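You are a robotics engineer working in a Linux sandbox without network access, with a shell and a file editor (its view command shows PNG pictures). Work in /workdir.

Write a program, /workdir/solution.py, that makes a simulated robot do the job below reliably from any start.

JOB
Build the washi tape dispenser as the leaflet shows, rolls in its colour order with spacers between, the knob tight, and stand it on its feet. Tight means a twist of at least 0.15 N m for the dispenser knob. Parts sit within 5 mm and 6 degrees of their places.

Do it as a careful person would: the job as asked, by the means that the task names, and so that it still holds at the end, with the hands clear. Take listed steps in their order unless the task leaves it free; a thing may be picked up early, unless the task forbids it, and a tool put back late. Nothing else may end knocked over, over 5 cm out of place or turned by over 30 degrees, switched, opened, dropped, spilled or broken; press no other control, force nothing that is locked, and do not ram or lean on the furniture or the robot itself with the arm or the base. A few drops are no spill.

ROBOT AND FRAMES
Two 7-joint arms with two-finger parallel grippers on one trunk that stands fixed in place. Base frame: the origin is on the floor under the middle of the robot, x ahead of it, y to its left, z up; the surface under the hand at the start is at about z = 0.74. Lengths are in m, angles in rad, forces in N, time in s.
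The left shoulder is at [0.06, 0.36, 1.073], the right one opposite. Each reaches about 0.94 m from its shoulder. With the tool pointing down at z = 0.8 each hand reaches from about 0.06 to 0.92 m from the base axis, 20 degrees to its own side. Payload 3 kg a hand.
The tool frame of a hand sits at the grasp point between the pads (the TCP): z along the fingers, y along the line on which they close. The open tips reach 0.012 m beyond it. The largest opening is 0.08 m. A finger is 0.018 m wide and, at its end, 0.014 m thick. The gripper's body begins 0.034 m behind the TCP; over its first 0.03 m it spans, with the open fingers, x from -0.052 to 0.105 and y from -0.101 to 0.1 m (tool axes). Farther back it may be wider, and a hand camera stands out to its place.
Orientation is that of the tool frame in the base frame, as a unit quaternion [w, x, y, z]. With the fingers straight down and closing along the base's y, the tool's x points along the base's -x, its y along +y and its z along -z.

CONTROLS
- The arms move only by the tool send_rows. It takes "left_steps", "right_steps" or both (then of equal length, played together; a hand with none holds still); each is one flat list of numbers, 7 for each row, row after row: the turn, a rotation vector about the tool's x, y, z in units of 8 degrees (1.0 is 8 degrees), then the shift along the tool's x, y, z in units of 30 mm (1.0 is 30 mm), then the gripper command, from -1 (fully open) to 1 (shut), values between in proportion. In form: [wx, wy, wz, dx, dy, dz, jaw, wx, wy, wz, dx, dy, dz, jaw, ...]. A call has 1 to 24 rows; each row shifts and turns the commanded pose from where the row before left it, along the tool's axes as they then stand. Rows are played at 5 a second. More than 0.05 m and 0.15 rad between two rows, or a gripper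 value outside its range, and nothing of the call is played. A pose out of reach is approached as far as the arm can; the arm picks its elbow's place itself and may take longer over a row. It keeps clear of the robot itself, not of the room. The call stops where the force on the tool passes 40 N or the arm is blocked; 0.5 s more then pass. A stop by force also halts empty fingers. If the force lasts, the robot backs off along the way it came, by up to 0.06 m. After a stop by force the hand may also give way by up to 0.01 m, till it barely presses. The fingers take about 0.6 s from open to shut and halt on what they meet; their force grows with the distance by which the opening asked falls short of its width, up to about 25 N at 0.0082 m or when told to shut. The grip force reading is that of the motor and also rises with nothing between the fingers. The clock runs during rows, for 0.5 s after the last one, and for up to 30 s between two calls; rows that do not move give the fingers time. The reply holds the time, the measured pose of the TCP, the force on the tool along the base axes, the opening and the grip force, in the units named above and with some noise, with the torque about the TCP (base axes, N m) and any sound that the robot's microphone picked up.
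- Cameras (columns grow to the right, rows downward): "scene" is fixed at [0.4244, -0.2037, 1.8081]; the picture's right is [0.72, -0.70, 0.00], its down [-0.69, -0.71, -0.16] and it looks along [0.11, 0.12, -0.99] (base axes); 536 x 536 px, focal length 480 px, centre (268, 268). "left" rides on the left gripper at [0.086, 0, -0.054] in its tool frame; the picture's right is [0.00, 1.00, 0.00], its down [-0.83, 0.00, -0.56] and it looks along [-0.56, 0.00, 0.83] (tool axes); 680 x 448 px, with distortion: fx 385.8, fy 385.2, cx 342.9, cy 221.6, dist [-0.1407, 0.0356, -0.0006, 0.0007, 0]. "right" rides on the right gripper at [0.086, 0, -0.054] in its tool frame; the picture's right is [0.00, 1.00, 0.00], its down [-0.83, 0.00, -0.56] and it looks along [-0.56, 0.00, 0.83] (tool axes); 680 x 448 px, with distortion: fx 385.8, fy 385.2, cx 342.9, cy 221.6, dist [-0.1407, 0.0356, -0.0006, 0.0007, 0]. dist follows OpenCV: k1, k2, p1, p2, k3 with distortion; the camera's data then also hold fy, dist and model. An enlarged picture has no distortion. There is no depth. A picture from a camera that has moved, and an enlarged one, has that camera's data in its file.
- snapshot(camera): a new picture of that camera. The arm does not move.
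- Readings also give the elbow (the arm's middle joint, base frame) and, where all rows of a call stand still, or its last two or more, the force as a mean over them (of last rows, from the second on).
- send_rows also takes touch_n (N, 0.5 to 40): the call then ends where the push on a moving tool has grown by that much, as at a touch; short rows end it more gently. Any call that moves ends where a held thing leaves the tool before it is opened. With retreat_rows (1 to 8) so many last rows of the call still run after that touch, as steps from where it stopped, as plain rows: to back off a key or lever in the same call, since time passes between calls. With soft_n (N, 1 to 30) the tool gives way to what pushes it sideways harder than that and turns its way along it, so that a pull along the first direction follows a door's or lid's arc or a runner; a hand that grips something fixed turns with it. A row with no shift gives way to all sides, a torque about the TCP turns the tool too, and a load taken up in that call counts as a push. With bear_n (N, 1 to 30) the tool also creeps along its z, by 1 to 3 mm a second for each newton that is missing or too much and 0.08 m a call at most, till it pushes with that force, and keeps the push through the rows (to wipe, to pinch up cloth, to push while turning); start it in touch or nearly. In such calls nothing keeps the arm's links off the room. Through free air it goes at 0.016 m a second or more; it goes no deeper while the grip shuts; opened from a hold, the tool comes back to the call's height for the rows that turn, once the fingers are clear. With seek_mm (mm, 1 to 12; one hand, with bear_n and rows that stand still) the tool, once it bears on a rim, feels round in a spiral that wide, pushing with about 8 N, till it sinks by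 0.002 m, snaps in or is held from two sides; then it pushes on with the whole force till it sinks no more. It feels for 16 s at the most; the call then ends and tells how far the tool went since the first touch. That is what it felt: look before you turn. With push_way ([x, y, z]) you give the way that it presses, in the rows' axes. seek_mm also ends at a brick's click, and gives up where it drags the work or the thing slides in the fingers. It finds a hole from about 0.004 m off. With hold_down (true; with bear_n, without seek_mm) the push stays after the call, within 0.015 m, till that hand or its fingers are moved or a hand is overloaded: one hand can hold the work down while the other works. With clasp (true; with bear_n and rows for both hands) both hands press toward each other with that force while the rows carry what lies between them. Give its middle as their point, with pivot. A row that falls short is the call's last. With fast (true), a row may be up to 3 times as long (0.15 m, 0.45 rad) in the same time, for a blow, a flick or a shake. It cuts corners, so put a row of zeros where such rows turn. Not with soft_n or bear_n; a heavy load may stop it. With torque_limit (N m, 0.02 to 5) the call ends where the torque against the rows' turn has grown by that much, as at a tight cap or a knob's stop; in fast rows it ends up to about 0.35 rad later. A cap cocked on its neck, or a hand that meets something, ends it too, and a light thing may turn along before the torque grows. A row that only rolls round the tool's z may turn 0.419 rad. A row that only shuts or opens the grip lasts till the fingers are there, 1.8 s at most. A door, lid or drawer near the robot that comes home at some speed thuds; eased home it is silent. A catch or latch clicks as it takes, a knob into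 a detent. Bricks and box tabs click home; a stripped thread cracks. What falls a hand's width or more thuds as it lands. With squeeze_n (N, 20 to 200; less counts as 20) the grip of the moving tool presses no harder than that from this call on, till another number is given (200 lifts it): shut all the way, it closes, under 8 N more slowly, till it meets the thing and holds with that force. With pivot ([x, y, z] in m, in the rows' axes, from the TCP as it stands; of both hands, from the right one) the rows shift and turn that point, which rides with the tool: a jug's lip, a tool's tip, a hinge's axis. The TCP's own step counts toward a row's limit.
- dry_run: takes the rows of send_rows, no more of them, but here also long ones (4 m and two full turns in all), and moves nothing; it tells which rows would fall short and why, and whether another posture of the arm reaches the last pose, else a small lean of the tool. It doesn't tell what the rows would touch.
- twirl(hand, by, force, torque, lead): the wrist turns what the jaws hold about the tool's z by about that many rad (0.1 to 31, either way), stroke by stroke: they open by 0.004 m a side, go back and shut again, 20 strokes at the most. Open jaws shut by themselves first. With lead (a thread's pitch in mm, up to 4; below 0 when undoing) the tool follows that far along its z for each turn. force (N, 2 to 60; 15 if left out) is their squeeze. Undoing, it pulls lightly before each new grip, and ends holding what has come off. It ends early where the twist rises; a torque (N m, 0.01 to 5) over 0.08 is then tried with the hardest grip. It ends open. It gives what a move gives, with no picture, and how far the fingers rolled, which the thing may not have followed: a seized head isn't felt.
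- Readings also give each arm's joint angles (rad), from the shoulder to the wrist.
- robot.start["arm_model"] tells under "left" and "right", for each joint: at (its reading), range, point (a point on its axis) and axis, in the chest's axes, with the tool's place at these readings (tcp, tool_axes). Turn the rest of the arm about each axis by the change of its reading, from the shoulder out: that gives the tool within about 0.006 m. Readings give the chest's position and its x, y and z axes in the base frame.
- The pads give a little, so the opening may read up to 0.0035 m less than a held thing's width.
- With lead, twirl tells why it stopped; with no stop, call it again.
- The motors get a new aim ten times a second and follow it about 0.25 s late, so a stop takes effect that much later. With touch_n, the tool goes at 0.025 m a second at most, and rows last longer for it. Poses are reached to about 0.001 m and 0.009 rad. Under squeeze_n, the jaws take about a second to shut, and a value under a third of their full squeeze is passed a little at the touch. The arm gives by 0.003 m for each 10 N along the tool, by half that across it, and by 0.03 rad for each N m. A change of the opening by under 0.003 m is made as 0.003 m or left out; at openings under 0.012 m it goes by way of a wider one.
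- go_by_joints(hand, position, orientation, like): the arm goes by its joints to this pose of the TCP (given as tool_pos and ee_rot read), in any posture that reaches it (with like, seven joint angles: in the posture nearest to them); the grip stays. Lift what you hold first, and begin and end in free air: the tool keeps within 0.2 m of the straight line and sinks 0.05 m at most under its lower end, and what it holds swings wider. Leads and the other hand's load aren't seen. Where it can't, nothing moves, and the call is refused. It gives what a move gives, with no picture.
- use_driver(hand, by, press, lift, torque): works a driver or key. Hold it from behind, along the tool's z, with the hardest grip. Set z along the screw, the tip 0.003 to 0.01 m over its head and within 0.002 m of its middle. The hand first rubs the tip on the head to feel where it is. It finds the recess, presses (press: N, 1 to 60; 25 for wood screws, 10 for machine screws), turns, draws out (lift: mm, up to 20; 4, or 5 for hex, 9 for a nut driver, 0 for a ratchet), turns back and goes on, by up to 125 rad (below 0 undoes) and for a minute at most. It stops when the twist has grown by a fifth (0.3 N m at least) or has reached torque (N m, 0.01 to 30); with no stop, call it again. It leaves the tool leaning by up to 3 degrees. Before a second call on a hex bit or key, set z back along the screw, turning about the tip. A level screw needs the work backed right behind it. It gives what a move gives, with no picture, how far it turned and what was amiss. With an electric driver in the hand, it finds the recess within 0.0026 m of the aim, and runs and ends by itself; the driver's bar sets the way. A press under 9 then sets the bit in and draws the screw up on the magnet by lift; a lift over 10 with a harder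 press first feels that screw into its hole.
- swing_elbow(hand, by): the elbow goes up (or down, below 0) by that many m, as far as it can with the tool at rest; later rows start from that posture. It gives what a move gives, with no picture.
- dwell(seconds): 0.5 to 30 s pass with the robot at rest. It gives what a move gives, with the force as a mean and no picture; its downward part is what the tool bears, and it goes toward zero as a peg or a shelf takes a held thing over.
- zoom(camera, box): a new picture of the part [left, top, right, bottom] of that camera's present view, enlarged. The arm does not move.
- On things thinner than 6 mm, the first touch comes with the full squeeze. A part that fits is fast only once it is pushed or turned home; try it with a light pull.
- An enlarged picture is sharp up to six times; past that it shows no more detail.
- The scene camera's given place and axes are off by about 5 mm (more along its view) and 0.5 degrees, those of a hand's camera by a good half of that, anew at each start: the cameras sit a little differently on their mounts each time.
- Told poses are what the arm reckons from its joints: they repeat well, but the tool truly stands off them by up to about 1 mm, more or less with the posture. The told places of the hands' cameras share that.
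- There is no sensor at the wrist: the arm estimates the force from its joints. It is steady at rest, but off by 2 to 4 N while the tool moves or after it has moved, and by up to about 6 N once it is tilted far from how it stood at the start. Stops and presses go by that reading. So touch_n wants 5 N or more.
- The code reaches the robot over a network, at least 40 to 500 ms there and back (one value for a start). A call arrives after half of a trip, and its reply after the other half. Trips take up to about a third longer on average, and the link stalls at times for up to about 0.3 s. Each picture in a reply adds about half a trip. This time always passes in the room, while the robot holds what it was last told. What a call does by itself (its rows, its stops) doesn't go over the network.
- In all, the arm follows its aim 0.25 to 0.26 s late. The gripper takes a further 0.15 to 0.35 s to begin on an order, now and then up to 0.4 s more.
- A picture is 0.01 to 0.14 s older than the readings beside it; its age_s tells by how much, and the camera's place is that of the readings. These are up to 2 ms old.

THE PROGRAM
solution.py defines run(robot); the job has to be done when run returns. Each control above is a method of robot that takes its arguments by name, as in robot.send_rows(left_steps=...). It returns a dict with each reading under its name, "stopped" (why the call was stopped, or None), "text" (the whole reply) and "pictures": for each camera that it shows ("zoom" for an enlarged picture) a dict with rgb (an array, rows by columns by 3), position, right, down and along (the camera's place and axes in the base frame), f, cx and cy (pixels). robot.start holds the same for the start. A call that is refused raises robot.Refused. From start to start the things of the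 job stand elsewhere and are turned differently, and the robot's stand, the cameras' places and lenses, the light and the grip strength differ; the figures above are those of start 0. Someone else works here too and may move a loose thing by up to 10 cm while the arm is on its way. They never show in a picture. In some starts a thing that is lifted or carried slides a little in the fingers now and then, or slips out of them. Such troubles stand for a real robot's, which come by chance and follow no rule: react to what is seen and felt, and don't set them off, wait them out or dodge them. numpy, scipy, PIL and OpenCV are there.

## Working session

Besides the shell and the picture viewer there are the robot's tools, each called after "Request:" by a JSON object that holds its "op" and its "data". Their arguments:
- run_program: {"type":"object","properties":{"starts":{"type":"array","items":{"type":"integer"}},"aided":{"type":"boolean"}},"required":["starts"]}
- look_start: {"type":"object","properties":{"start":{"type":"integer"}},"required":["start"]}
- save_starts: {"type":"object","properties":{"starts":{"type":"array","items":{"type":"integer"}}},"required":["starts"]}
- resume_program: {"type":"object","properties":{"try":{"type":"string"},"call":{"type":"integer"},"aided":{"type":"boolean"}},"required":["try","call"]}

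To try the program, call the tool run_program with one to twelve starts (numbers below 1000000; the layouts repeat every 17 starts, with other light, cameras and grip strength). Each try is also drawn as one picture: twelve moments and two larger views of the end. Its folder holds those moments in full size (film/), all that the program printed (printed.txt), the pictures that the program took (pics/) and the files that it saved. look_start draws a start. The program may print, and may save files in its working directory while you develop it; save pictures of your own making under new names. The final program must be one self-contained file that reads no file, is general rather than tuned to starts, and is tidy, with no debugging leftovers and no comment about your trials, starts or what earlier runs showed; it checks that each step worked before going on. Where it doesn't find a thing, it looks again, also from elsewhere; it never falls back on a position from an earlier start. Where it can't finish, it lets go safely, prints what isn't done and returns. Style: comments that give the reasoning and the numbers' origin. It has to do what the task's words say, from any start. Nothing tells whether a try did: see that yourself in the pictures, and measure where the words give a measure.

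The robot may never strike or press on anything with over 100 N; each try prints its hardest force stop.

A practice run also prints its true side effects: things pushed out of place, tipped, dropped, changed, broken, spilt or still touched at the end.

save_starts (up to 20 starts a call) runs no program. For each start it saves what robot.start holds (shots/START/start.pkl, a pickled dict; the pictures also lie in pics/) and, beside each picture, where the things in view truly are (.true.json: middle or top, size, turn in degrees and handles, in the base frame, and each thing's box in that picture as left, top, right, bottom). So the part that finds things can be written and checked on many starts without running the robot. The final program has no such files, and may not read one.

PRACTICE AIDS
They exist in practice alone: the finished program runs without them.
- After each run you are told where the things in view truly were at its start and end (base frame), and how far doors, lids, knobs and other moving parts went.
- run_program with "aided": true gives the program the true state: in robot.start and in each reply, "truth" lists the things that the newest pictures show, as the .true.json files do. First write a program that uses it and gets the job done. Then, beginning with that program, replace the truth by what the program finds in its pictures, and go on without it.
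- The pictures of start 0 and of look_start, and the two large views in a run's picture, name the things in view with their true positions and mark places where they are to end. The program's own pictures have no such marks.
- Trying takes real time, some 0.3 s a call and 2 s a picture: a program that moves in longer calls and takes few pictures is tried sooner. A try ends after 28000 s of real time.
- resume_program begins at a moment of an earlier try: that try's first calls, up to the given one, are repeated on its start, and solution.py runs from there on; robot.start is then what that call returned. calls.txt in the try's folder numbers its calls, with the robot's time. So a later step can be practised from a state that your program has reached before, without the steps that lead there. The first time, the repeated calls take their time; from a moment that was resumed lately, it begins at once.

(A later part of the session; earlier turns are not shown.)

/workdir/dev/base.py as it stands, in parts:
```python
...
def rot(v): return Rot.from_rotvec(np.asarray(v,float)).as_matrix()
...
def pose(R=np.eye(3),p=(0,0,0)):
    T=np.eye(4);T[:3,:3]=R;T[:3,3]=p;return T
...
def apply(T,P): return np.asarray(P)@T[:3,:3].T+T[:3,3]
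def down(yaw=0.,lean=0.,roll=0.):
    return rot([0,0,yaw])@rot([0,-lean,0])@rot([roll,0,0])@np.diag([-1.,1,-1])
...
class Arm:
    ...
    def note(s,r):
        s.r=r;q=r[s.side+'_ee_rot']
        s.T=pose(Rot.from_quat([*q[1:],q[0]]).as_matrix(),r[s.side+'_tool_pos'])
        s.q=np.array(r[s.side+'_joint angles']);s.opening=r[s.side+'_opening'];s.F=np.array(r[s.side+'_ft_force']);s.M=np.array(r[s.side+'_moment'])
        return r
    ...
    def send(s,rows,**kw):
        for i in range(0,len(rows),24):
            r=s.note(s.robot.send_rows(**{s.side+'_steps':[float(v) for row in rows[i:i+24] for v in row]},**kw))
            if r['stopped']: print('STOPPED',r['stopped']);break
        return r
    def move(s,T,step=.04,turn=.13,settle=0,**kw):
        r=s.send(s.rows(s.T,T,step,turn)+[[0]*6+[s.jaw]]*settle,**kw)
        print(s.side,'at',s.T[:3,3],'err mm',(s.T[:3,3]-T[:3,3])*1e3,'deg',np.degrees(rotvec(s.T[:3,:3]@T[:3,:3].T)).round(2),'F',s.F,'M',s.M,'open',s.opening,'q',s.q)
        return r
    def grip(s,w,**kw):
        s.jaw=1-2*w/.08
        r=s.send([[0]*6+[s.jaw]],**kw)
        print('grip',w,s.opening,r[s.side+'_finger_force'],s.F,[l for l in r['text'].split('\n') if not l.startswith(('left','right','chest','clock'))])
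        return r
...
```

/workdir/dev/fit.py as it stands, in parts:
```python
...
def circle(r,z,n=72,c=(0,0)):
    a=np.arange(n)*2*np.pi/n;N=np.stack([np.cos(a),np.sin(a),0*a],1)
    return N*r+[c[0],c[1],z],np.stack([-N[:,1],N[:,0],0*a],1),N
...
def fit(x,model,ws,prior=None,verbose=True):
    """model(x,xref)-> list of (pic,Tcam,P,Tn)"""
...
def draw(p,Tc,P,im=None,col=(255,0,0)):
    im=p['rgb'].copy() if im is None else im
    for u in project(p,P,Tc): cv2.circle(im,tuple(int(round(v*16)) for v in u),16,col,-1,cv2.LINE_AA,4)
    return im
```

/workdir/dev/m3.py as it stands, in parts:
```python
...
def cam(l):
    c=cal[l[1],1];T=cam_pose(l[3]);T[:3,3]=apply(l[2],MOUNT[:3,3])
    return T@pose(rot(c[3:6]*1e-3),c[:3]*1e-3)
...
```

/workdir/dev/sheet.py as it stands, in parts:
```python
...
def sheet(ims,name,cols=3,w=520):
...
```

View /workdir/view/a.png

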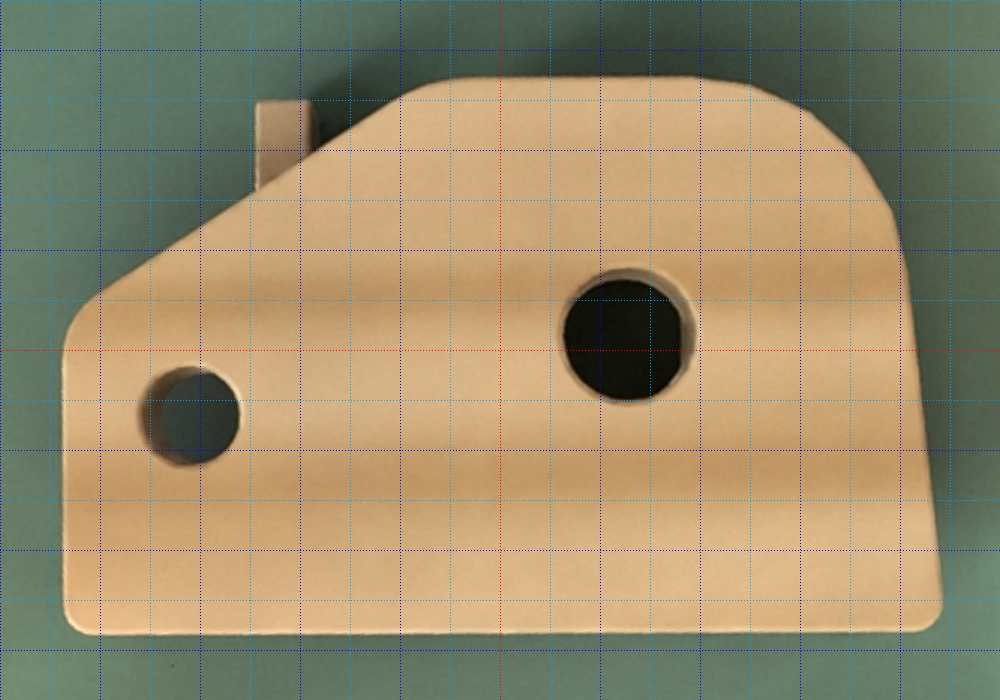

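```bash
cd /workdir/dev; cat > m4.py <<'E'
from m3 import *
# side: multi view, vertices free
V=[l for l in log if l[0]=='side_z']
O=np.array([(-56.7,-30),(31.6,-30),(27.8,6),(26.4,12),(23,18),(18.2,22.5),(12.3,25),(6,26),(-19.5,26),(-56.7,1.8)])
def plate(O,holes,eye,th=.009):
    P=[];T=[]
    for a,b in zip(O,np.roll(O,-1,0)):
        L=np.linalg.norm(b-a);n=NS.setdefault(len(P),max(2,int(L/.002)));m=min(.004,L*.25)/L
        s=np.linspace(m,1-m,n)[:,None];t=(b-a)/L;p=np.c_[a+(b-a)*s,np.zeros(n)]
        P.append(p);T.append(np.tile([*t,0],(n,1)))
    P=np.vstack(P);T=np.vstack(T);N=np.c_[T[:,1],-T[:,0],T[:,2]]
    P[((eye-P)*N).sum(1)>0,2]=-th
    for c,r in holes:
        p,t,n=circle(r,0,36,c);k=((eye-circle(.005,0,36,(0,0) if c[0]>-.02 else (-.044,-.008))[0])*n).sum(1)>0
        P=np.vstack([P,p[k]]);T=np.vstack([T,t[k]])
    return P,T
NS={}
def Tof(x): return pose(rot([0,0,x[3]*1e-2]),x[:3]*1e-3)
off=np.zeros((len(V),3))
def model(x,x0):
    out=[]
    for i,l in enumerate(V):
        Tc=cam(l);Tc[:3,3]+=x[28+3*i:31+3*i]*1e-3;T=Tof(x);eye=apply(inv(Tof(x0)),cam(l)[:3,3])
        P,Tn=plate(x[4:24].reshape(-1,2)*1e-3,[((0,0),x[24]*1e-3),(x[26:28]*1e-3,x[25]*1e-3)],eye)
        out.append((l[3],Tc,apply(T,P),Tn@T[:3,:3].T))
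    return out
a=np.radians(174);ey=np.array([-np.cos(a),-np.sin(a),0]);ex=np.array([ey[1],-ey[0],0])
C=np.array([683,-178,760.7])+12.9*ex+1.5*ey
x0=np.r_[C,np.arctan2(ex[1],ex[0])*100,O.ravel(),6.5,5,-44,-8,np.zeros(15)]
x=fit(x0,model,[.001,.001,.0006,.0006],lambda x:np.r_[(x[4:24]-x0[4:24])*.05,x[28:]*.3,(x[5]-x[7])*10])
print(x[:4],'\n',x[4:24].reshape(-1,2).round(2).tolist(),x[24:28],x[28:])
# axle
def revolve(V,x0,circ,cyl,ws=[.001,.0007,.0005,.0005]):
    nv=len(V);n0=len(x0)
    def model(x,x0):
        out=[]
        for i,l in enumerate(V):
            Tc=cam(l);Tc[:3,3]+=x[n0+3*i:n0+3*i+3]*1e-3;C=np.r_[x[:2],0]*1e-3;eye=cam(l)[:3,3]-np.r_[x0[:2],0]*1e-3
            P=[];T=[]
            for ir,iz,lim in circ:
                p,t,n=circle(x[ir]*1e-3,x[iz]*1e-3);k=n[:,:2]@eye[:2]/np.linalg.norm(eye[:2])>lim;P.append(p[k]+C);T.append(t[k])
            for ir,z0,z1 in cyl:
                b=np.arctan2(eye[1],eye[0]);d=np.arccos(x[ir]*1e-3/np.linalg.norm(eye[:2]))
                for s in(1,-1):
                    P.append(C+np.c_[np.tile(x[ir]*1e-3*np.array([np.cos(b+s*d),np.sin(b+s*d)]),(20,1)),np.linspace(z0,z1,20)*1e-3]);T.append(np.tile(UP,(20,1)))
            out.append((l[3],Tc,np.vstack(P),np.vstack(T)))
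        return out
    x=fit(np.r_[x0,np.zeros(3*nv)],model,ws,lambda x:x[n0:]*.5)
    print(x[:n0].round(2),x[n0:].round(2))
    return [draw(p,Tc,P) for p,Tc,P,T in model(x,x)]
ims=revolve([l for l in log if l[0]=='axle_z'],[543.8,97.3,14.2,853.5,12.3,856,6,863,4.8,864.5,1.9,875.6,3],[(2,3,-.4),(4,5,-.4),(6,7,-.4),(8,9,-.1),(10,11,-1.1)],[(2,835,850),(6,857,861),(12,867,873)])
ims2=revolve([l for l in log if l[0]=='rail_z'],[664.3,424,6.5,862.8,4.4,869.5,3,871],[(2,3,-.5),(4,5,-1.1),(6,7,-1.1)],[(2,845,860),(4,864,868)])
sheet([ims[0],ims[1],ims[4],ims2[0],ims2[1],ims2[3]],'a')
E
python3 m4.py
```

```text
rms [0.027 0.028 0.026 0.023 0.041]
[ 684.2064 -191.3784  753.6889 -167.1023] 
 [[-59.56, -31.26], [33.18, -31.26], [29.21, 6.45], [27.64, 12.77], [24.12, 18.63], [18.93, 23.32], [12.76, 26.14], [6.39, 27.0], [-20.94, 26.98], [-59.49, 2.04]] [  7.0411   5.1183 -45.9969  -8.3944] [-2.3818 -0.1358  0.3078 -0.4391 -2.9012 -0.2574 -0.1464  3.2045 -0.1416  0.3554  0.2012  0.3828  0.502  -4.6894 -1.7857]
rms [0.017 0.021 0.019 0.032 0.022]
[544.29  97.42  14.34 853.73  12.33 855.75   6.02 863.11   4.77 864.32   1.99 875.28   3.  ] [-0.   -0.02  0.02 -0.06 -0.01 -0.26 -0.39  0.02  0.03  0.04  0.43  0.08  0.23 -0.08 -0.02]
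rms [0.019 0.021 0.019 0.021]
[663.85 423.66   6.46 863.68   4.2  870.44   3.01 871.72] [ 0.02 -0.01 -0.24  0.07 -0.01  0.06 -0.04 -0.   -0.04 -0.04  0.02  0.4 ]
```

View /workdir/view/a.png

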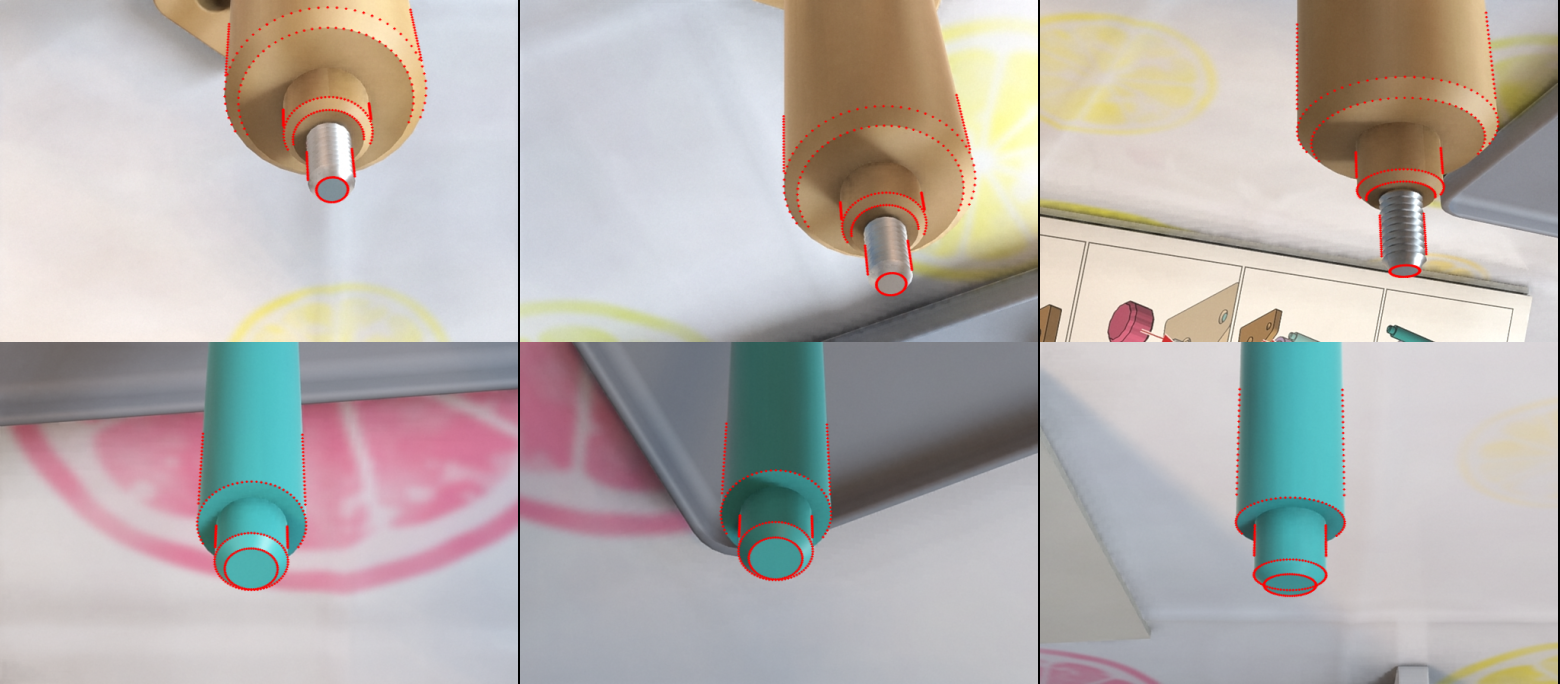

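```bash
cd /workdir
cat > solution.py <<'E'
import sys; sys.path.insert(0,'/workdir/dev')
from base import *
def run(robot):
    L,R=Arm(robot,'left'),Arm(robot,'right')
    tr={}
    for t in robot.start['truth']: tr.setdefault(t['name'],[]).append(np.array(t['centre']))
    log=[]
    def shot(a,tag):
        r=robot.snapshot(camera=a.side);log.append((tag,a.side,a.T.copy(),r['pictures'][a.side]))
        pickle.dump(log,open('log.pkl','wb'))
    def at(a,x,y,z,yaw=0,**kw): return a.move(pose(down(yaw),[x,y,z]),**kw)
    off={'left':np.array([.0009,-.001]),'right':np.array([0,.0011])}
    ax=np.array([.5443,.0963]);xa=np.radians(141)
    home={'left':[.5,.36,.95],'right':[.52,-.18,.95]}
    at(R,*home['right'])
    order=['pink','orange','yellow','green','blue','purple']
    for i in range(11):
        a=R if i%2 else L
        c=(tr['spacer disc'][i//2] if i%2 else tr[order[i//2]+' washi roll'][0])[:2]+off[a.side]
        print('---',i)
        a.jaw=-.7
        at(a,*c,.92);at(a,*c,.79);at(a,*c,.7595,step=.015)
        a.grip(0,squeeze_n=20)
        at(a,*c,.80,step=.02)
        if i<4 or i==10:shot(a,'held')
        at(a,*c,.92);x=ax+off[a.side]
        at(a,*x,.92);at(a,*x,.90)
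        if i<4 or i==10:shot(a,'over')
        r=at(a,*x,max(.846,.765+9e-3*i),step=.01,touch_n=6)
        if i<2:shot(a,'on')
        a.grip(.066)
        r=at(a,*x,.92);print([l for l in r['text'].split('\n') if not l.startswith(('left','right','chest','clock'))])
        if i<2 or i>8:shot(a,'after')
        print([t for t in r['truth'] if 'axle' in t['name']])
        at(a,*home[a.side])
E
```

```text
(no output)
```

Request:
{"op": "run_program", "data": {"starts": [1], "aided": true}}

```text
start 1: the program ran to its end; ended at 243 s after 149 calls; force stops 0; side effects: none; picture: runs/004_start1/film.png
truly, at the start (base frame, m): dispenser axle middle [0.556, 0.09, 0.808], turned 51.0 degrees; pink washi roll middle [0.586, 0.367, 0.751], turned -85.0 degrees; spacer disc middle [0.529, -0.088, 0.753], turned -96.0 degrees; orange washi roll middle [0.499, 0.44, 0.751], turned -85.0 degrees; spacer disc middle [0.521, -0.167, 0.753], turned -96.0 degrees; yellow washi roll middle [0.593, 0.288, 0.751], turned -85.0 degrees; spacer disc middle [0.513, -0.247, 0.753], turned -96.0 degrees; green washi roll middle [0.514, 0.28, 0.751], turned -85.0 degrees; spacer disc middle [0.609, -0.096, 0.753], turned -96.0 degrees; blue washi roll middle [0.579, 0.447, 0.751], turned -85.0 degrees; spacer disc middle [0.601, -0.175, 0.753], turned -96.0 degrees; purple washi roll middle [0.506, 0.36, 0.751], turned -85.0 degrees; tape rail middle [0.663, 0.425, 0.809], turned -85.0 degrees; dispenser side middle [0.683, -0.179, 0.756], turned 174.0 degrees; dispenser knob middle [0.672, 0.33, 0.753], turned -85.0 degrees; grey tape tray middle [0.588, 0.368, 0.757], turned -85.0 degrees
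truly, at the end (base frame, m): dispenser axle middle [0.556, 0.09, 0.808], turned 51.0 degrees; pink washi roll middle [0.545, 0.097, 0.756], turned -85.0 degrees; spacer disc middle [0.545, 0.096, 0.765], turned -96.0 degrees; orange washi roll middle [0.544, 0.097, 0.774], turned -84.0 degrees; spacer disc middle [0.545, 0.096, 0.783], turned -97.0 degrees; yellow washi roll middle [0.544, 0.096, 0.792], turned -85.0 degrees; spacer disc middle [0.545, 0.097, 0.801], turned -96.0 degrees; green washi roll middle [0.601, 0.274, 0.751], turned -84.0 degrees; spacer disc middle [0.544, 0.097, 0.804], turned -107.0 degrees; blue washi roll middle [0.545, 0.096, 0.813], turned -85.0 degrees; spacer disc middle [0.545, 0.097, 0.822], turned -96.0 degrees; purple washi roll middle [0.545, 0.097, 0.831], turned -76.0 degrees; tape rail middle [0.663, 0.425, 0.809], turned -85.0 degrees; dispenser side middle [0.683, -0.179, 0.756], turned 174.0 degrees; dispenser knob middle [0.672, 0.33, 0.753], turned -85.0 degrees; green spacer tray middle [0.603, -0.176, 0.746], turned -96.0 degrees
.23] F [ 1.9 -0.5 -1.3] M [-0.09  0.36 -0.09] open 0.0661 q [ 0.635  0.525  0.138  1.735 -0.086  0.888  0.805]
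[]
[{'name': 'dispenser axle', 'centre': [0.556, 0.09, 0.808], 'size': [0.056, 0.089, 0.136], 'yaw': 51.0, 'tilt': 0, 'foot_top_z': [0.74, 0.876]}]
right at [ 0.5184 -0.1807  0.9505] err mm [-1.6 -0.7  0.5] deg [ 0.11  0.23 -0.11] F [1.4 0.6 0.4] M [-0.18  0.22  0.03] open 0.0661 q [0.347 0.012 0.026 2.396 0.003 0.735 0.372]
--- 10
left at [0.507  0.3586 0.9198] err mm [ 0.1 -0.4 -0.2] deg [0.11 0.   0.  ] F [-0.6 -0.9  1.1] M [ 0.15 -0.01  0.01] open 0.0689 q [-0.073 -0.042  0.077  2.566  0.002  0.618  0.003]
left at [0.5075 0.3595 0.79  ] err mm [0.6 0.5 0. ] deg [0.11 0.   0.11] F [-0.4 -2.9  0.4] M [ 0.33 -0.05  0.01] open 0.0689 q [-0.098  0.326  0.08   2.55  -0.103  0.269  0.079]
left at [0.5069 0.3589 0.7589] err mm [ 0.  -0.1 -0.6] deg [ 0.11  0.   -0.46] F [ 0.4 -2.7  0.4] M [ 0.28  0.06 -0.04] open 0.0689 q [-0.079  0.424  0.056  2.525 -0.126  0.195  0.087]
grip 0 0.0427 17.5 [ 0.5 -2.5  0.3] []
left at [0.5062 0.3589 0.8001] err mm [-0.7 -0.1  0.1] deg [0.11 0.11 0.  ] F [-0.5 -3.  -2.4] M [ 0.31 -0.1  -0.14] open 0.0427 q [-0.103  0.293  0.087  2.559 -0.093  0.293  0.072]
left at [0.5066 0.3596 0.92  ] err mm [-0.3  0.6  0. ] deg [-0.46 -0.11  0.  ] F [-0.2 -1.3  0. ] M [-0.01  0.02 -0.13] open 0.0427 q [-0.126 -0.044  0.126  2.567  0.021  0.616 -0.016]
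left at [0.5468 0.0947 0.9196] err mm [ 1.6 -0.6 -0.4] deg [0.23 0.11 0.23] F [-0.1 -1.2 -0.4] M [ 0.09  0.09 -0.01] open 0.0423 q [ 0.175  0.243  0.328  2.194 -0.12   0.724  0.588]
left at [0.5449 0.0954 0.8997] err mm [-0.3  0.1 -0.3] deg [ 0.11  0.   -0.23] F [ 0.6 -2.1  2.1] M [0.2  0.11 0.03] open 0.0423 q [ 0.18   0.278  0.319  2.208 -0.14   0.675  0.593]
left at [0.5451 0.0954 0.8552] err mm [-0.1  0.1  0.2] deg [0.   0.11 0.34] F [ 0.  -0.9  1.7] M [0.   0.01 0.12] open 0.0423 q [ 0.201  0.372  0.29   2.21  -0.188  0.583  0.634]
grip 0.066 0.0665 0.0 [ 0.2 -0.9  1.5] []
left at [0.545  0.0958 0.9194] err mm [-0.2  0.5 -0.6] deg [-0.11 -0.23 -0.23] F [ 0.5 -2.5  0.3] M [ 0.2   0.05 -0.07] open 0.0665 q [ 0.175  0.234  0.326  2.206 -0.115  0.712  0.574]
[]
[{'name': 'dispenser axle', 'centre': [0.556, 0.09, 0.808], 'size': [0.056, 0.089, 0.136], 'yaw': 51.0, 'tilt': 0, 'foot_top_z': [0.74, 0.876]}]
left at [0.5009 0.3597 0.9509] err mm [ 0.9 -0.3  0.9] deg [-0.11  0.23  0.11] F [ 1.2 -3.2 -0.4] M [ 0.29  0.02 -0.04] open 0.0665 q [-0.096 -0.127  0.098  2.564  0.021  0.709 -0.014]
```

```bash
cd /workdir; grep -v " at " runs/004_start1/printed.txt | cut -c1-200 | head -70; tail -3 runs/004_start1/calls.txt
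```

```text
--- 0
grip 0 0.0427 17.5 [ 1.2 -0.1  1.4] []
grip 0.066 0.0658 0.0 [-1.7 -1.2  2.6] []
[]
[{'name': 'dispenser axle', 'centre': [0.556, 0.09, 0.808], 'size': [0.056, 0.089, 0.136], 'yaw': 51.0, 'tilt': 0, 'foot_top_z': [0.74, 0.876]}]
--- 1
grip 0 0.049 17.9 [ 1.1 -1.5  1.3] []
grip 0.066 0.0661 0.0 [ 2.2 -0.9  2.2] []
[]
[{'name': 'dispenser axle', 'centre': [0.556, 0.09, 0.808], 'size': [0.056, 0.089, 0.136], 'yaw': 51.0, 'tilt': 0, 'foot_top_z': [0.74, 0.876]}]
--- 2
grip 0 0.0427 17.9 [ 0.7 -1.3  1.2] []
grip 0.066 0.0658 0.1 [ 0.9 -2.3  0.5] []
[]
[{'name': 'dispenser axle', 'centre': [0.556, 0.09, 0.808], 'size': [0.056, 0.089, 0.136], 'yaw': 51.0, 'tilt': 0, 'foot_top_z': [0.74, 0.876]}]
--- 3
grip 0 0.049 17.5 [ 1.2 -0.7  2.1] []
grip 0.066 0.0661 0.0 [2.4 0.4 2.5] []
[]
[{'name': 'dispenser axle', 'centre': [0.556, 0.09, 0.808], 'size': [0.056, 0.089, 0.136], 'yaw': 51.0, 'tilt': 0, 'foot_top_z': [0.74, 0.876]}]
--- 4
grip 0 0.0427 17.8 [-0.1 -0.9  1.9] []
grip 0.066 0.0658 0.0 [ 2.  -0.8  0.4] []
[]
[{'name': 'dispenser axle', 'centre': [0.556, 0.09, 0.808], 'size': [0.056, 0.089, 0.136], 'yaw': 51.0, 'tilt': 0, 'foot_top_z': [0.74, 0.876]}]
--- 5
grip 0 0.049 17.2 [ 0.  -0.6  3. ] []
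grip 0.066 0.0661 0.1 [1.3 0.1 2.9] []
[]
[{'name': 'dispenser axle', 'centre': [0.555, 0.09, 0.808], 'size': [0.056, 0.089, 0.136], 'yaw': 51.0, 'tilt': 0, 'foot_top_z': [0.74, 0.876]}]
--- 6
grip 0 0.0 27.5 [-0.7 -2.2  1.2] []
STOPPED stopped in row 3 (left hand): the force on the tool changed by as much as was asked; the commanded pose now lies on the row's line, as far along as the tool got
grip 0.066 0.0661 0.0 [-0.1 -1.8  0.2] []
[]
[{'name': 'dispenser axle', 'centre': [0.556, 0.09, 0.808], 'size': [0.056, 0.089, 0.136], 'yaw': 51.0, 'tilt': 0, 'foot_top_z': [0.74, 0.876]}]
--- 7
grip 0 0.049 17.2 [ 3.5 -2.2  2. ] []
grip 0.066 0.0658 0.0 [ 2.1 -0.9  3.1] []
[]
[{'name': 'dispenser axle', 'centre': [0.556, 0.09, 0.808], 'size': [0.056, 0.089, 0.136], 'yaw': 51.0, 'tilt': 0, 'foot_top_z': [0.74, 0.876]}]
--- 8
grip 0 0.0427 17.9 [ 0.  -2.7  1.3] []
grip 0.066 0.0658 0.0 [ 0.1 -2.4  2. ] []
[]
[{'name': 'dispenser axle', 'centre': [0.556, 0.09, 0.808], 'size': [0.056, 0.089, 0.136], 'yaw': 51.0, 'tilt': 0, 'foot_top_z': [0.74, 0.876]}]
--- 9
grip 0 0.049 17.5 [ 2.1 -1.8  0.6] []
grip 0.066 0.0661 0.2 [ 0.4 -1.7  1.6] []
[]
[{'name': 'dispenser axle', 'centre': [0.556, 0.09, 0.808], 'size': [0.056, 0.089, 0.136], 'yaw': 51.0, 'tilt': 0, 'foot_top_z': [0.74, 0.876]}]
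--- 10
grip 0 0.0427 17.5 [ 0.5 -2.5  0.3] []
grip 0.066 0.0665 0.0 [ 0.2 -0.9  1.5] []
[]
[{'name': 'dispenser axle', 'centre': [0.556, 0.09, 0.808], 'size': [0.056, 0.089, 0.136], 'yaw': 51.0, 'tilt': 0, 'foot_top_z': [0.74, 0.876]}]
147 239.2 s send_rows
148 239.5 s snapshot
149 242.5 s send_rows
```

```bash
cd /workdir
cat >> dev/base.py <<'E'
def extra(r): return [l for l in r['text'].split('\n') if not l.startswith(('left_','right_','chest','clock','left joints','right joints'))]
def tru(r,*names): return [(t['name'],t['centre'],t['yaw'],t['tilt']) for t in r.get('truth',[]) if any(n in t['name'] for n in names)]
LOG=[]
def shot(a,tag):
    r=a.robot.snapshot(camera=a.side);LOG.append((tag,a.side,a.T.copy(),r['pictures'][a.side]))
    pickle.dump(LOG,open('log.pkl','wb'));return r
def at(a,x,y,z,yaw=0,lean=0,**kw): return a.move(pose(down(np.radians(yaw),np.radians(lean)),[x,y,z]),**kw)
E
cat > solution.py <<'E'
import sys; sys.path.insert(0,'/workdir/dev')
from base import *
def run(robot):
    L,R=Arm(robot,'left'),Arm(robot,'right')
    off={'left':np.array([.0009,-.001]),'right':np.array([0,.0011])}
    ax=np.array([.5443,.0963])
    # green roll on top
    a=L;x=ax+off['left'];a.jaw=-.7;c=np.array([.601,.274])+off['left']
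    at(a,*c,.92);at(a,*c,.7595,step=.025);a.grip(0,squeeze_n=20);at(a,*c,.92);at(a,*x,.92);at(a,*x,.90);at(a,*x,.856,step=.015);a.grip(.06);at(a,*x,.92)
    # turn by the neck
    at(a,*x,.92,70);shot(a,'stack');a.grip(.03);at(a,*x,.8695,70,step=.02);a.grip(0);at(a,*x,.8715,70);at(a,*x,.8715,-71,turn=.14);r=at(a,*x,.8695,-71);a.grip(.04)
    at(a,*x,.93,-71);at(a,.53,.10,.90,0);r=shot(a,'stack2');print(tru(r,'axle'))
    # rail
    c=np.array([.66385,.42366]);at(a,.60,.2,.95);at(a,*c,.95);at(a,*c,.92);shot(a,'rail');at(a,*c,.854,step=.02);shot(a,'rail0');a.grip(0,squeeze_n=20)
    at(a,*c,.90,step=.02);shot(a,'railheld');at(a,*c,.92)
    h=x+[-.044,-.008];at(a,*h,.92,10);at(a,*h,.868,10,step=.02);r=shot(a,'railover');print(tru(r,'axle','rail'))
    r=at(a,*h,.845,10,step=.005,touch_n=6);print(extra(r));r=shot(a,'railin');print(tru(r,'axle','rail'))
    a.grip(.03);at(a,*h,.93,10,step=.02);r=shot(a,'railafter');print(tru(r,'axle','rail'))
    at(a,.5,.36,.95)
    # side
    a=R;a.jaw=-1;th=-95.74;X=rot([0,0,np.radians(th)])[:2,:2];hole=np.array([.68421,-.19090]);c=hole+X@[-.007,-.002]
    at(a,*c,.90,th);at(a,*c,.82,th);shot(a,'side');at(a,*c,.7615,th,step=.02);shot(a,'side0');a.grip(0,squeeze_n=20);at(a,*c,.80,th,step=.02);shot(a,'sideheld')
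    at(a,*c,.93,th);g=ax+off['right']+[-.007,-.002];at(a,*g,.93,0);at(a,*g,.895,0,step=.02);r=shot(a,'sideover');print(tru(r,'axle','rail','side'))
    r=at(a,*g,.863,0,step=.005,touch_n=6);print(extra(r));r=shot(a,'sidein');print(tru(r,'axle','rail','side'))
    a.grip(.075);at(a,*g,.93,0,step=.02);r=shot(a,'sideafter');print(tru(r,'axle','rail','side'))
    at(a,.52,-.18,.95)
    # knob
    a=L;a.jaw=-.3;c=np.array([.672,.330])+off['left']
    at(a,*c,.95,90);at(a,*c,.83,90);shot(a,'knob');at(a,*c,.7605,90,step=.02);a.grip(0,squeeze_n=20);at(a,*c,.80,90,step=.02);shot(a,'knobheld')
    at(a,*c,.93,90);at(a,*x,.93,0);at(a,*x,.905,0,step=.02);r=shot(a,'knobover');print(tru(r,'axle','knob'))
E
```

```text
(no output)
```

Request:
{"op": "resume_program", "data": {"try": "004_start1", "call": 149, "aided": true}}

```text
start 1: the program ran to its end; ended at 345 s after 69 calls; force stops 0; side effects: wa knob is still touched; picture: runs/005_start1/film.png
truly, at the start (base frame, m): dispenser axle middle [0.556, 0.09, 0.808], turned 51.0 degrees; pink washi roll middle [0.586, 0.367, 0.751], turned -85.0 degrees; spacer disc middle [0.529, -0.088, 0.753], turned -96.0 degrees; orange washi roll middle [0.499, 0.44, 0.751], turned -85.0 degrees; spacer disc middle [0.521, -0.167, 0.753], turned -96.0 degrees; yellow washi roll middle [0.593, 0.288, 0.751], turned -85.0 degrees; spacer disc middle [0.513, -0.247, 0.753], turned -96.0 degrees; green washi roll middle [0.514, 0.28, 0.751], turned -85.0 degrees; spacer disc middle [0.609, -0.096, 0.753], turned -96.0 degrees; blue washi roll middle [0.579, 0.447, 0.751], turned -85.0 degrees; spacer disc middle [0.601, -0.175, 0.753], turned -96.0 degrees; purple washi roll middle [0.506, 0.36, 0.751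], turned -85.0 degrees; tape rail middle [0.663, 0.425, 0.809], turned -85.0 degrees; dispenser side middle [0.683, -0.179, 0.756], turned 174.0 degrees; dispenser knob middle [0.672, 0.33, 0.753], turned -85.0 degrees; grey tape tray middle [0.588, 0.368, 0.757], turned -85.0 degrees
truly, at the end (base frame, m): dispenser axle middle [0.532, 0.095, 0.808], turned -89.0 degrees; pink washi roll middle [0.545, 0.097, 0.756], turned 135.0 degrees; spacer disc middle [0.544, 0.097, 0.765], turned 124.0 degrees; orange washi roll middle [0.545, 0.097, 0.774], turned 135.0 degrees; spacer disc middle [0.544, 0.096, 0.783], turned 123.0 degrees; spacer disc middle [0.544, 0.096, 0.801], turned 124.0 degrees; spacer disc middle [0.545, 0.096, 0.804], turned 113.0 degrees; blue washi roll middle [0.544, 0.097, 0.813], turned 135.0 degrees; spacer disc middle [0.545, 0.096, 0.822], turned 124.0 degrees; tape rail middle [0.437, 0.056, 0.749], turned -60.0 degrees; dispenser side middle [0.532, 0.094, 0.861], turned -89.0 degrees; dispenser knob middle [0.543, 0.096, 0.899], turned -176.0 degrees; green spacer tray middle [0.592, -0.174, 0.746], turned -96.0 degrees; grey tape tray middle [0.589, 0.368, 0.757], turned -86.0 degrees; dispenser leaflet middle [0.918, 0.152, 0.873], turned -83.0 degrees
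t
right at [0.5377 0.095  0.8676] err mm [ 0.4 -0.4  4.6] deg [ 0.   -0.34  0.  ] F [2.5 0.4 4.6] M [-0.24  0.21  0.03] open 0.0553 q [ 0.607  0.593  0.169  1.78  -0.14   0.775  0.848]
["stopped in row 7 (right hand): the force on the tool changed by as much as was asked; the commanded pose now lies on the row's line, as far along as the tool got"]
[('dispenser axle', [0.532, 0.095, 0.808], -89.0, 0), ('tape rail', [0.437, 0.056, 0.749], -60.0, 94), ('dispenser side', [0.532, 0.094, 0.861], -89.0, 1)]
grip 0.075 0.0752 0.1 [2.4 0.5 4.4] []
right at [0.5372 0.0956 0.9298] err mm [-0.1  0.2 -0.2] deg [-0.11  0.34  0.11] F [ 1.  -1.  -0.2] M [ 0.02  0.22 -0.13] open 0.0752 q [ 0.597  0.497  0.187  1.754 -0.112  0.904  0.829]
[('dispenser axle', [0.532, 0.095, 0.808], -89.0, 0), ('tape rail', [0.437, 0.056, 0.749], -60.0, 94), ('dispenser side', [0.532, 0.094, 0.861], -89.0, 0)]
right at [ 0.5199 -0.1797  0.9503] err mm [-0.1  0.3  0.3] deg [ 0.34 -0.11  0.23] F [1.9 0.2 0.1] M [-0.13  0.23 -0.05] open 0.0752 q [0.297 0.016 0.075 2.396 0.005 0.726 0.365]
left at [0.6732 0.3291 0.9498] err mm [ 0.3  0.1 -0.2] deg [0.57 0.08 0.32] F [-1.3 -2.  -0.9] M [ 0.08 -0.07 -0.09] open 0.0525 q [-0.024  0.335  0.082  1.946 -0.047  0.864  1.66 ]
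left at [0.6733 0.3287 0.8307] err mm [ 0.4 -0.3  0.7] deg [-0.16 -0.16 -0.4 ] F [ 0.1 -2.4  0. ] M [ 0.22 -0.06 -0.06] open 0.0525 q [-0.014  0.545  0.065  1.974 -0.054  0.621  1.649]
left at [0.6726 0.3278 0.7598] err mm [-0.3 -1.2 -0.7] deg [-0.16  0.    0.16] F [ 1.2 -1.5  0.9] M [ 0.18  0.16 -0.07] open 0.0525 q [-0.019  0.7    0.07   1.934 -0.086  0.51   1.682]
grip 0 0.0294 17.8 [ 1.4 -1.4 -0.5] []
left at [0.6723 0.3291 0.8007] err mm [-0.6  0.1  0.7] deg [-0.16  0.    0.16] F [-0.5 -2.8  0.9] M [ 0.21 -0.09 -0.12] open 0.0294 q [-0.023  0.607  0.073  1.962 -0.072  0.574  1.672]
left at [0.6732 0.3284 0.9299] err mm [ 0.3 -0.6 -0.1] deg [0.08 0.24 0.08] F [ 0.7 -1.3 -1.6] M [ 0.13  0.09 -0.1 ] open 0.0294 q [-0.021  0.365  0.077  1.958 -0.038  0.826  1.649]
left at [0.5454 0.0955 0.9288] err mm [ 0.2  0.2 -1.2] deg [0.23 0.   0.  ] F [ 1.  -1.  -0.1] M [ 0.02  0.22 -0.01] open 0.0294 q [ 0.096  0.227  0.407  2.196 -0.136  0.744  0.595]
left at [0.5449 0.0953 0.9055] err mm [-0.3  0.   0.5] deg [ 0.11 -0.11  0.11] F [ 0.1 -1.9  2.4] M [ 0.24 -0.01  0.02] open 0.0294 q [ 0.106  0.272  0.394  2.206 -0.166  0.689  0.618]
[('dispenser axle', [0.532, 0.095, 0.808], -89.0, 0), ('dispenser knob', [0.543, 0.096, 0.899], -176.0, 0)]
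```

```bash
cd /workdir; ls runs; grep -v " at " runs/005*/printed.txt | cut -c1-250 | head -70; tail -3 runs/005*/calls.txt; python3 - <<'E'
import sys,glob; sys.path.insert(0,'/workdir/dev')
from base import *; from sheet import *
log=pickle.load(open(glob.glob('/workdir/runs/005*/log.pkl')[0],'rb'))
print([(i,l[0]) for i,l in enumerate(log)])
l4=pickle.load(open(glob.glob('/workdir/runs/004*/log.pkl')[0],'rb'))
print([(i,l[0]) for i,l in enumerate(l4)])
sheet([l4[i][3]['rgb'] for i in [1,4,5]]+[log[i][3]['rgb'] for i in [1,5,7,10,11,13,15,16,12]],'a',cols=3)
E
```

```text
002_start3
003_start1
004_start1
005_start1
grip 0 0.0423 17.9 [ 0.9 -4.8 12.8] []
grip 0.06 0.0602 0.0 [ 0.4 -1.   1.3] []
grip 0.03 0.0318 0.1 [ 0.1 -3.1  1. ] []
grip 0 0.0115 16.7 [-0.4 -3.4 -0.2] []
grip 0.04 0.0403 0.1 [ 0.  -1.  -0.1] []
[('dispenser axle', [0.532, 0.095, 0.808], -89.0, 0)]
grip 0 0.0126 17.3 [-1.3 -3.1  2.1] []
[('dispenser axle', [0.532, 0.095, 0.808], -89.0, 0), ('tape rail', [0.504, 0.088, 0.824], -71.0, 1)]
STOPPED stopped in row 5 (left hand): the force on the tool changed by as much as was asked; the commanded pose now lies on the row's line, as far along as the tool got
["stopped in row 5 (left hand): the force on the tool changed by as much as was asked; the commanded pose now lies on the row's line, as far along as the tool got"]
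[('dispenser axle', [0.532, 0.095, 0.808], -89.0, 0), ('tape rail', [0.503, 0.088, 0.81], -71.0, 0)]
grip 0.03 0.0304 0.1 [ 0.3 -3.6  1.3] []
[('dispenser axle', [0.532, 0.095, 0.808], -89.0, 0), ('tape rail', [0.437, 0.056, 0.749], -60.0, 94)]
grip 0 0.0553 17.1 [2.8 1.7 3.5] []
[('dispenser axle', [0.532, 0.095, 0.808], -89.0, 0), ('tape rail', [0.437, 0.056, 0.749], -60.0, 94), ('dispenser side', [0.532, 0.094, 0.888], -89.0, 1)]
STOPPED stopped in row 7 (right hand): the force on the tool changed by as much as was asked; the commanded pose now lies on the row's line, as far along as the tool got
["stopped in row 7 (right hand): the force on the tool changed by as much as was asked; the commanded pose now lies on the row's line, as far along as the tool got"]
[('dispenser axle', [0.532, 0.095, 0.808], -89.0, 0), ('tape rail', [0.437, 0.056, 0.749], -60.0, 94), ('dispenser side', [0.532, 0.094, 0.861], -89.0, 1)]
grip 0.075 0.0752 0.1 [2.4 0.5 4.4] []
[('dispenser axle', [0.532, 0.095, 0.808], -89.0, 0), ('tape rail', [0.437, 0.056, 0.749], -60.0, 94), ('dispenser side', [0.532, 0.094, 0.861], -89.0, 0)]
grip 0 0.0294 17.8 [ 1.4 -1.4 -0.5] []
[('dispenser axle', [0.532, 0.095, 0.808], -89.0, 0), ('dispenser knob', [0.543, 0.096, 0.899], -176.0, 0)]
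216 343.9 s send_rows
217 345.0 s send_rows
218 345.2 s snapshot
[(0, 'stack'), (1, 'stack2'), (2, 'rail'), (3, 'rail0'), (4, 'railheld'), (5, 'railover'), (6, 'railin'), (7, 'railafter'), (8, 'side'), (9, 'side0'), (10, 'sideheld'), (11, 'sideover'), (12, 'sidein'), (13, 'sideafter'), (14, 'knob'), (15, 'knobheld'), (16, 'knobover')]
[(0, 'held'), (1, 'over'), (2, 'on'), (3, 'after'), (4, 'held'), (5, 'over'), (6, 'on'), (7, 'after'), (8, 'held'), (9, 'over'), (10, 'held'), (11, 'over'), (12, 'after'), (13, 'held'), (14, 'over'), (15, 'after')]
```

View /workdir/view/a.png

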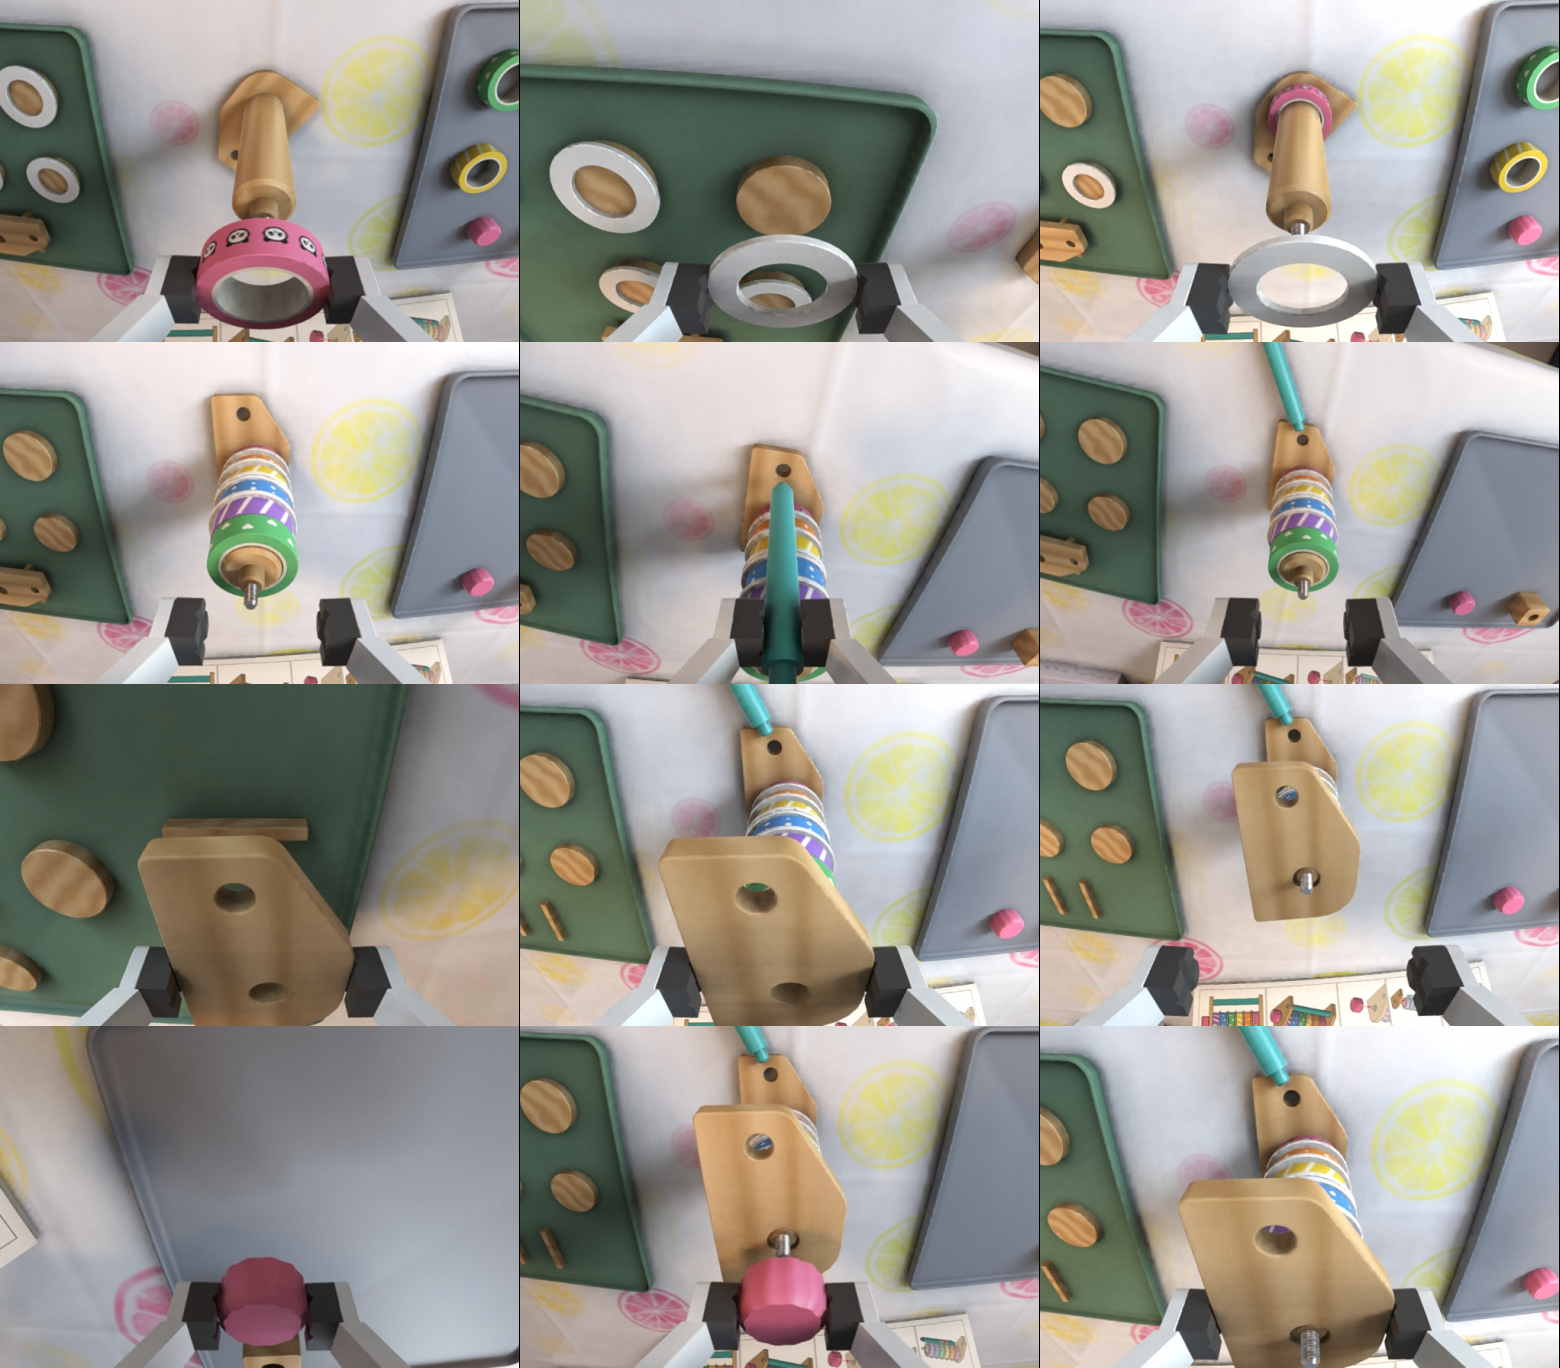

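```bash
cd /workdir
cat > solution.py <<'E'
import sys; sys.path.insert(0,'/workdir/dev')
from base import *
def run(robot):
    a=Arm(robot,'left') if 'left_ee_rot' in robot.start else None
E
cat > solution.py <<'E'
import sys; sys.path.insert(0,'/workdir/dev')
from base import *
def run(robot):
    a=Arm(robot,'left');a.jaw=1
    x=np.array([.5462,.0955])
    def st(tag,r):
        print(tag,a.T[:3,3],'q7',a.q[6],'F',a.F,'M',a.M,'open',a.opening,extra(r),'t',r['clock']);print('   ',tru(shot(a,tag),'axle','knob'))
    at(a,*x,.897)
    r=at(a,*x,.880,step=.003,touch_n=6);st('touch',r)
    for i in range(3):
        r=a.note(robot.twirl(hand='left',by=25,lead=1.0,force=15));st('twirl',r)
        if 'twist' in r['text'] or r['stopped']: break
    a.jaw=-.1;a.grip(.044)
    z=a.T[2,3]
    for k,(n,tq) in enumerate([(10,.2),(20,.3)]):
        at(a,*x,z,60);a.grip(0,squeeze_n=200);st('gripped',a.r)
        r=a.send([[0,0,0,0,0,0,1]]*4,bear_n=n);st('bear',r)
        r=a.send([[0,0,.4,0,0,0,1]]*14,bear_n=n,torque_limit=tq);st('turn',r)
        a.grip(.044)
E
```

```text
(no output)
```

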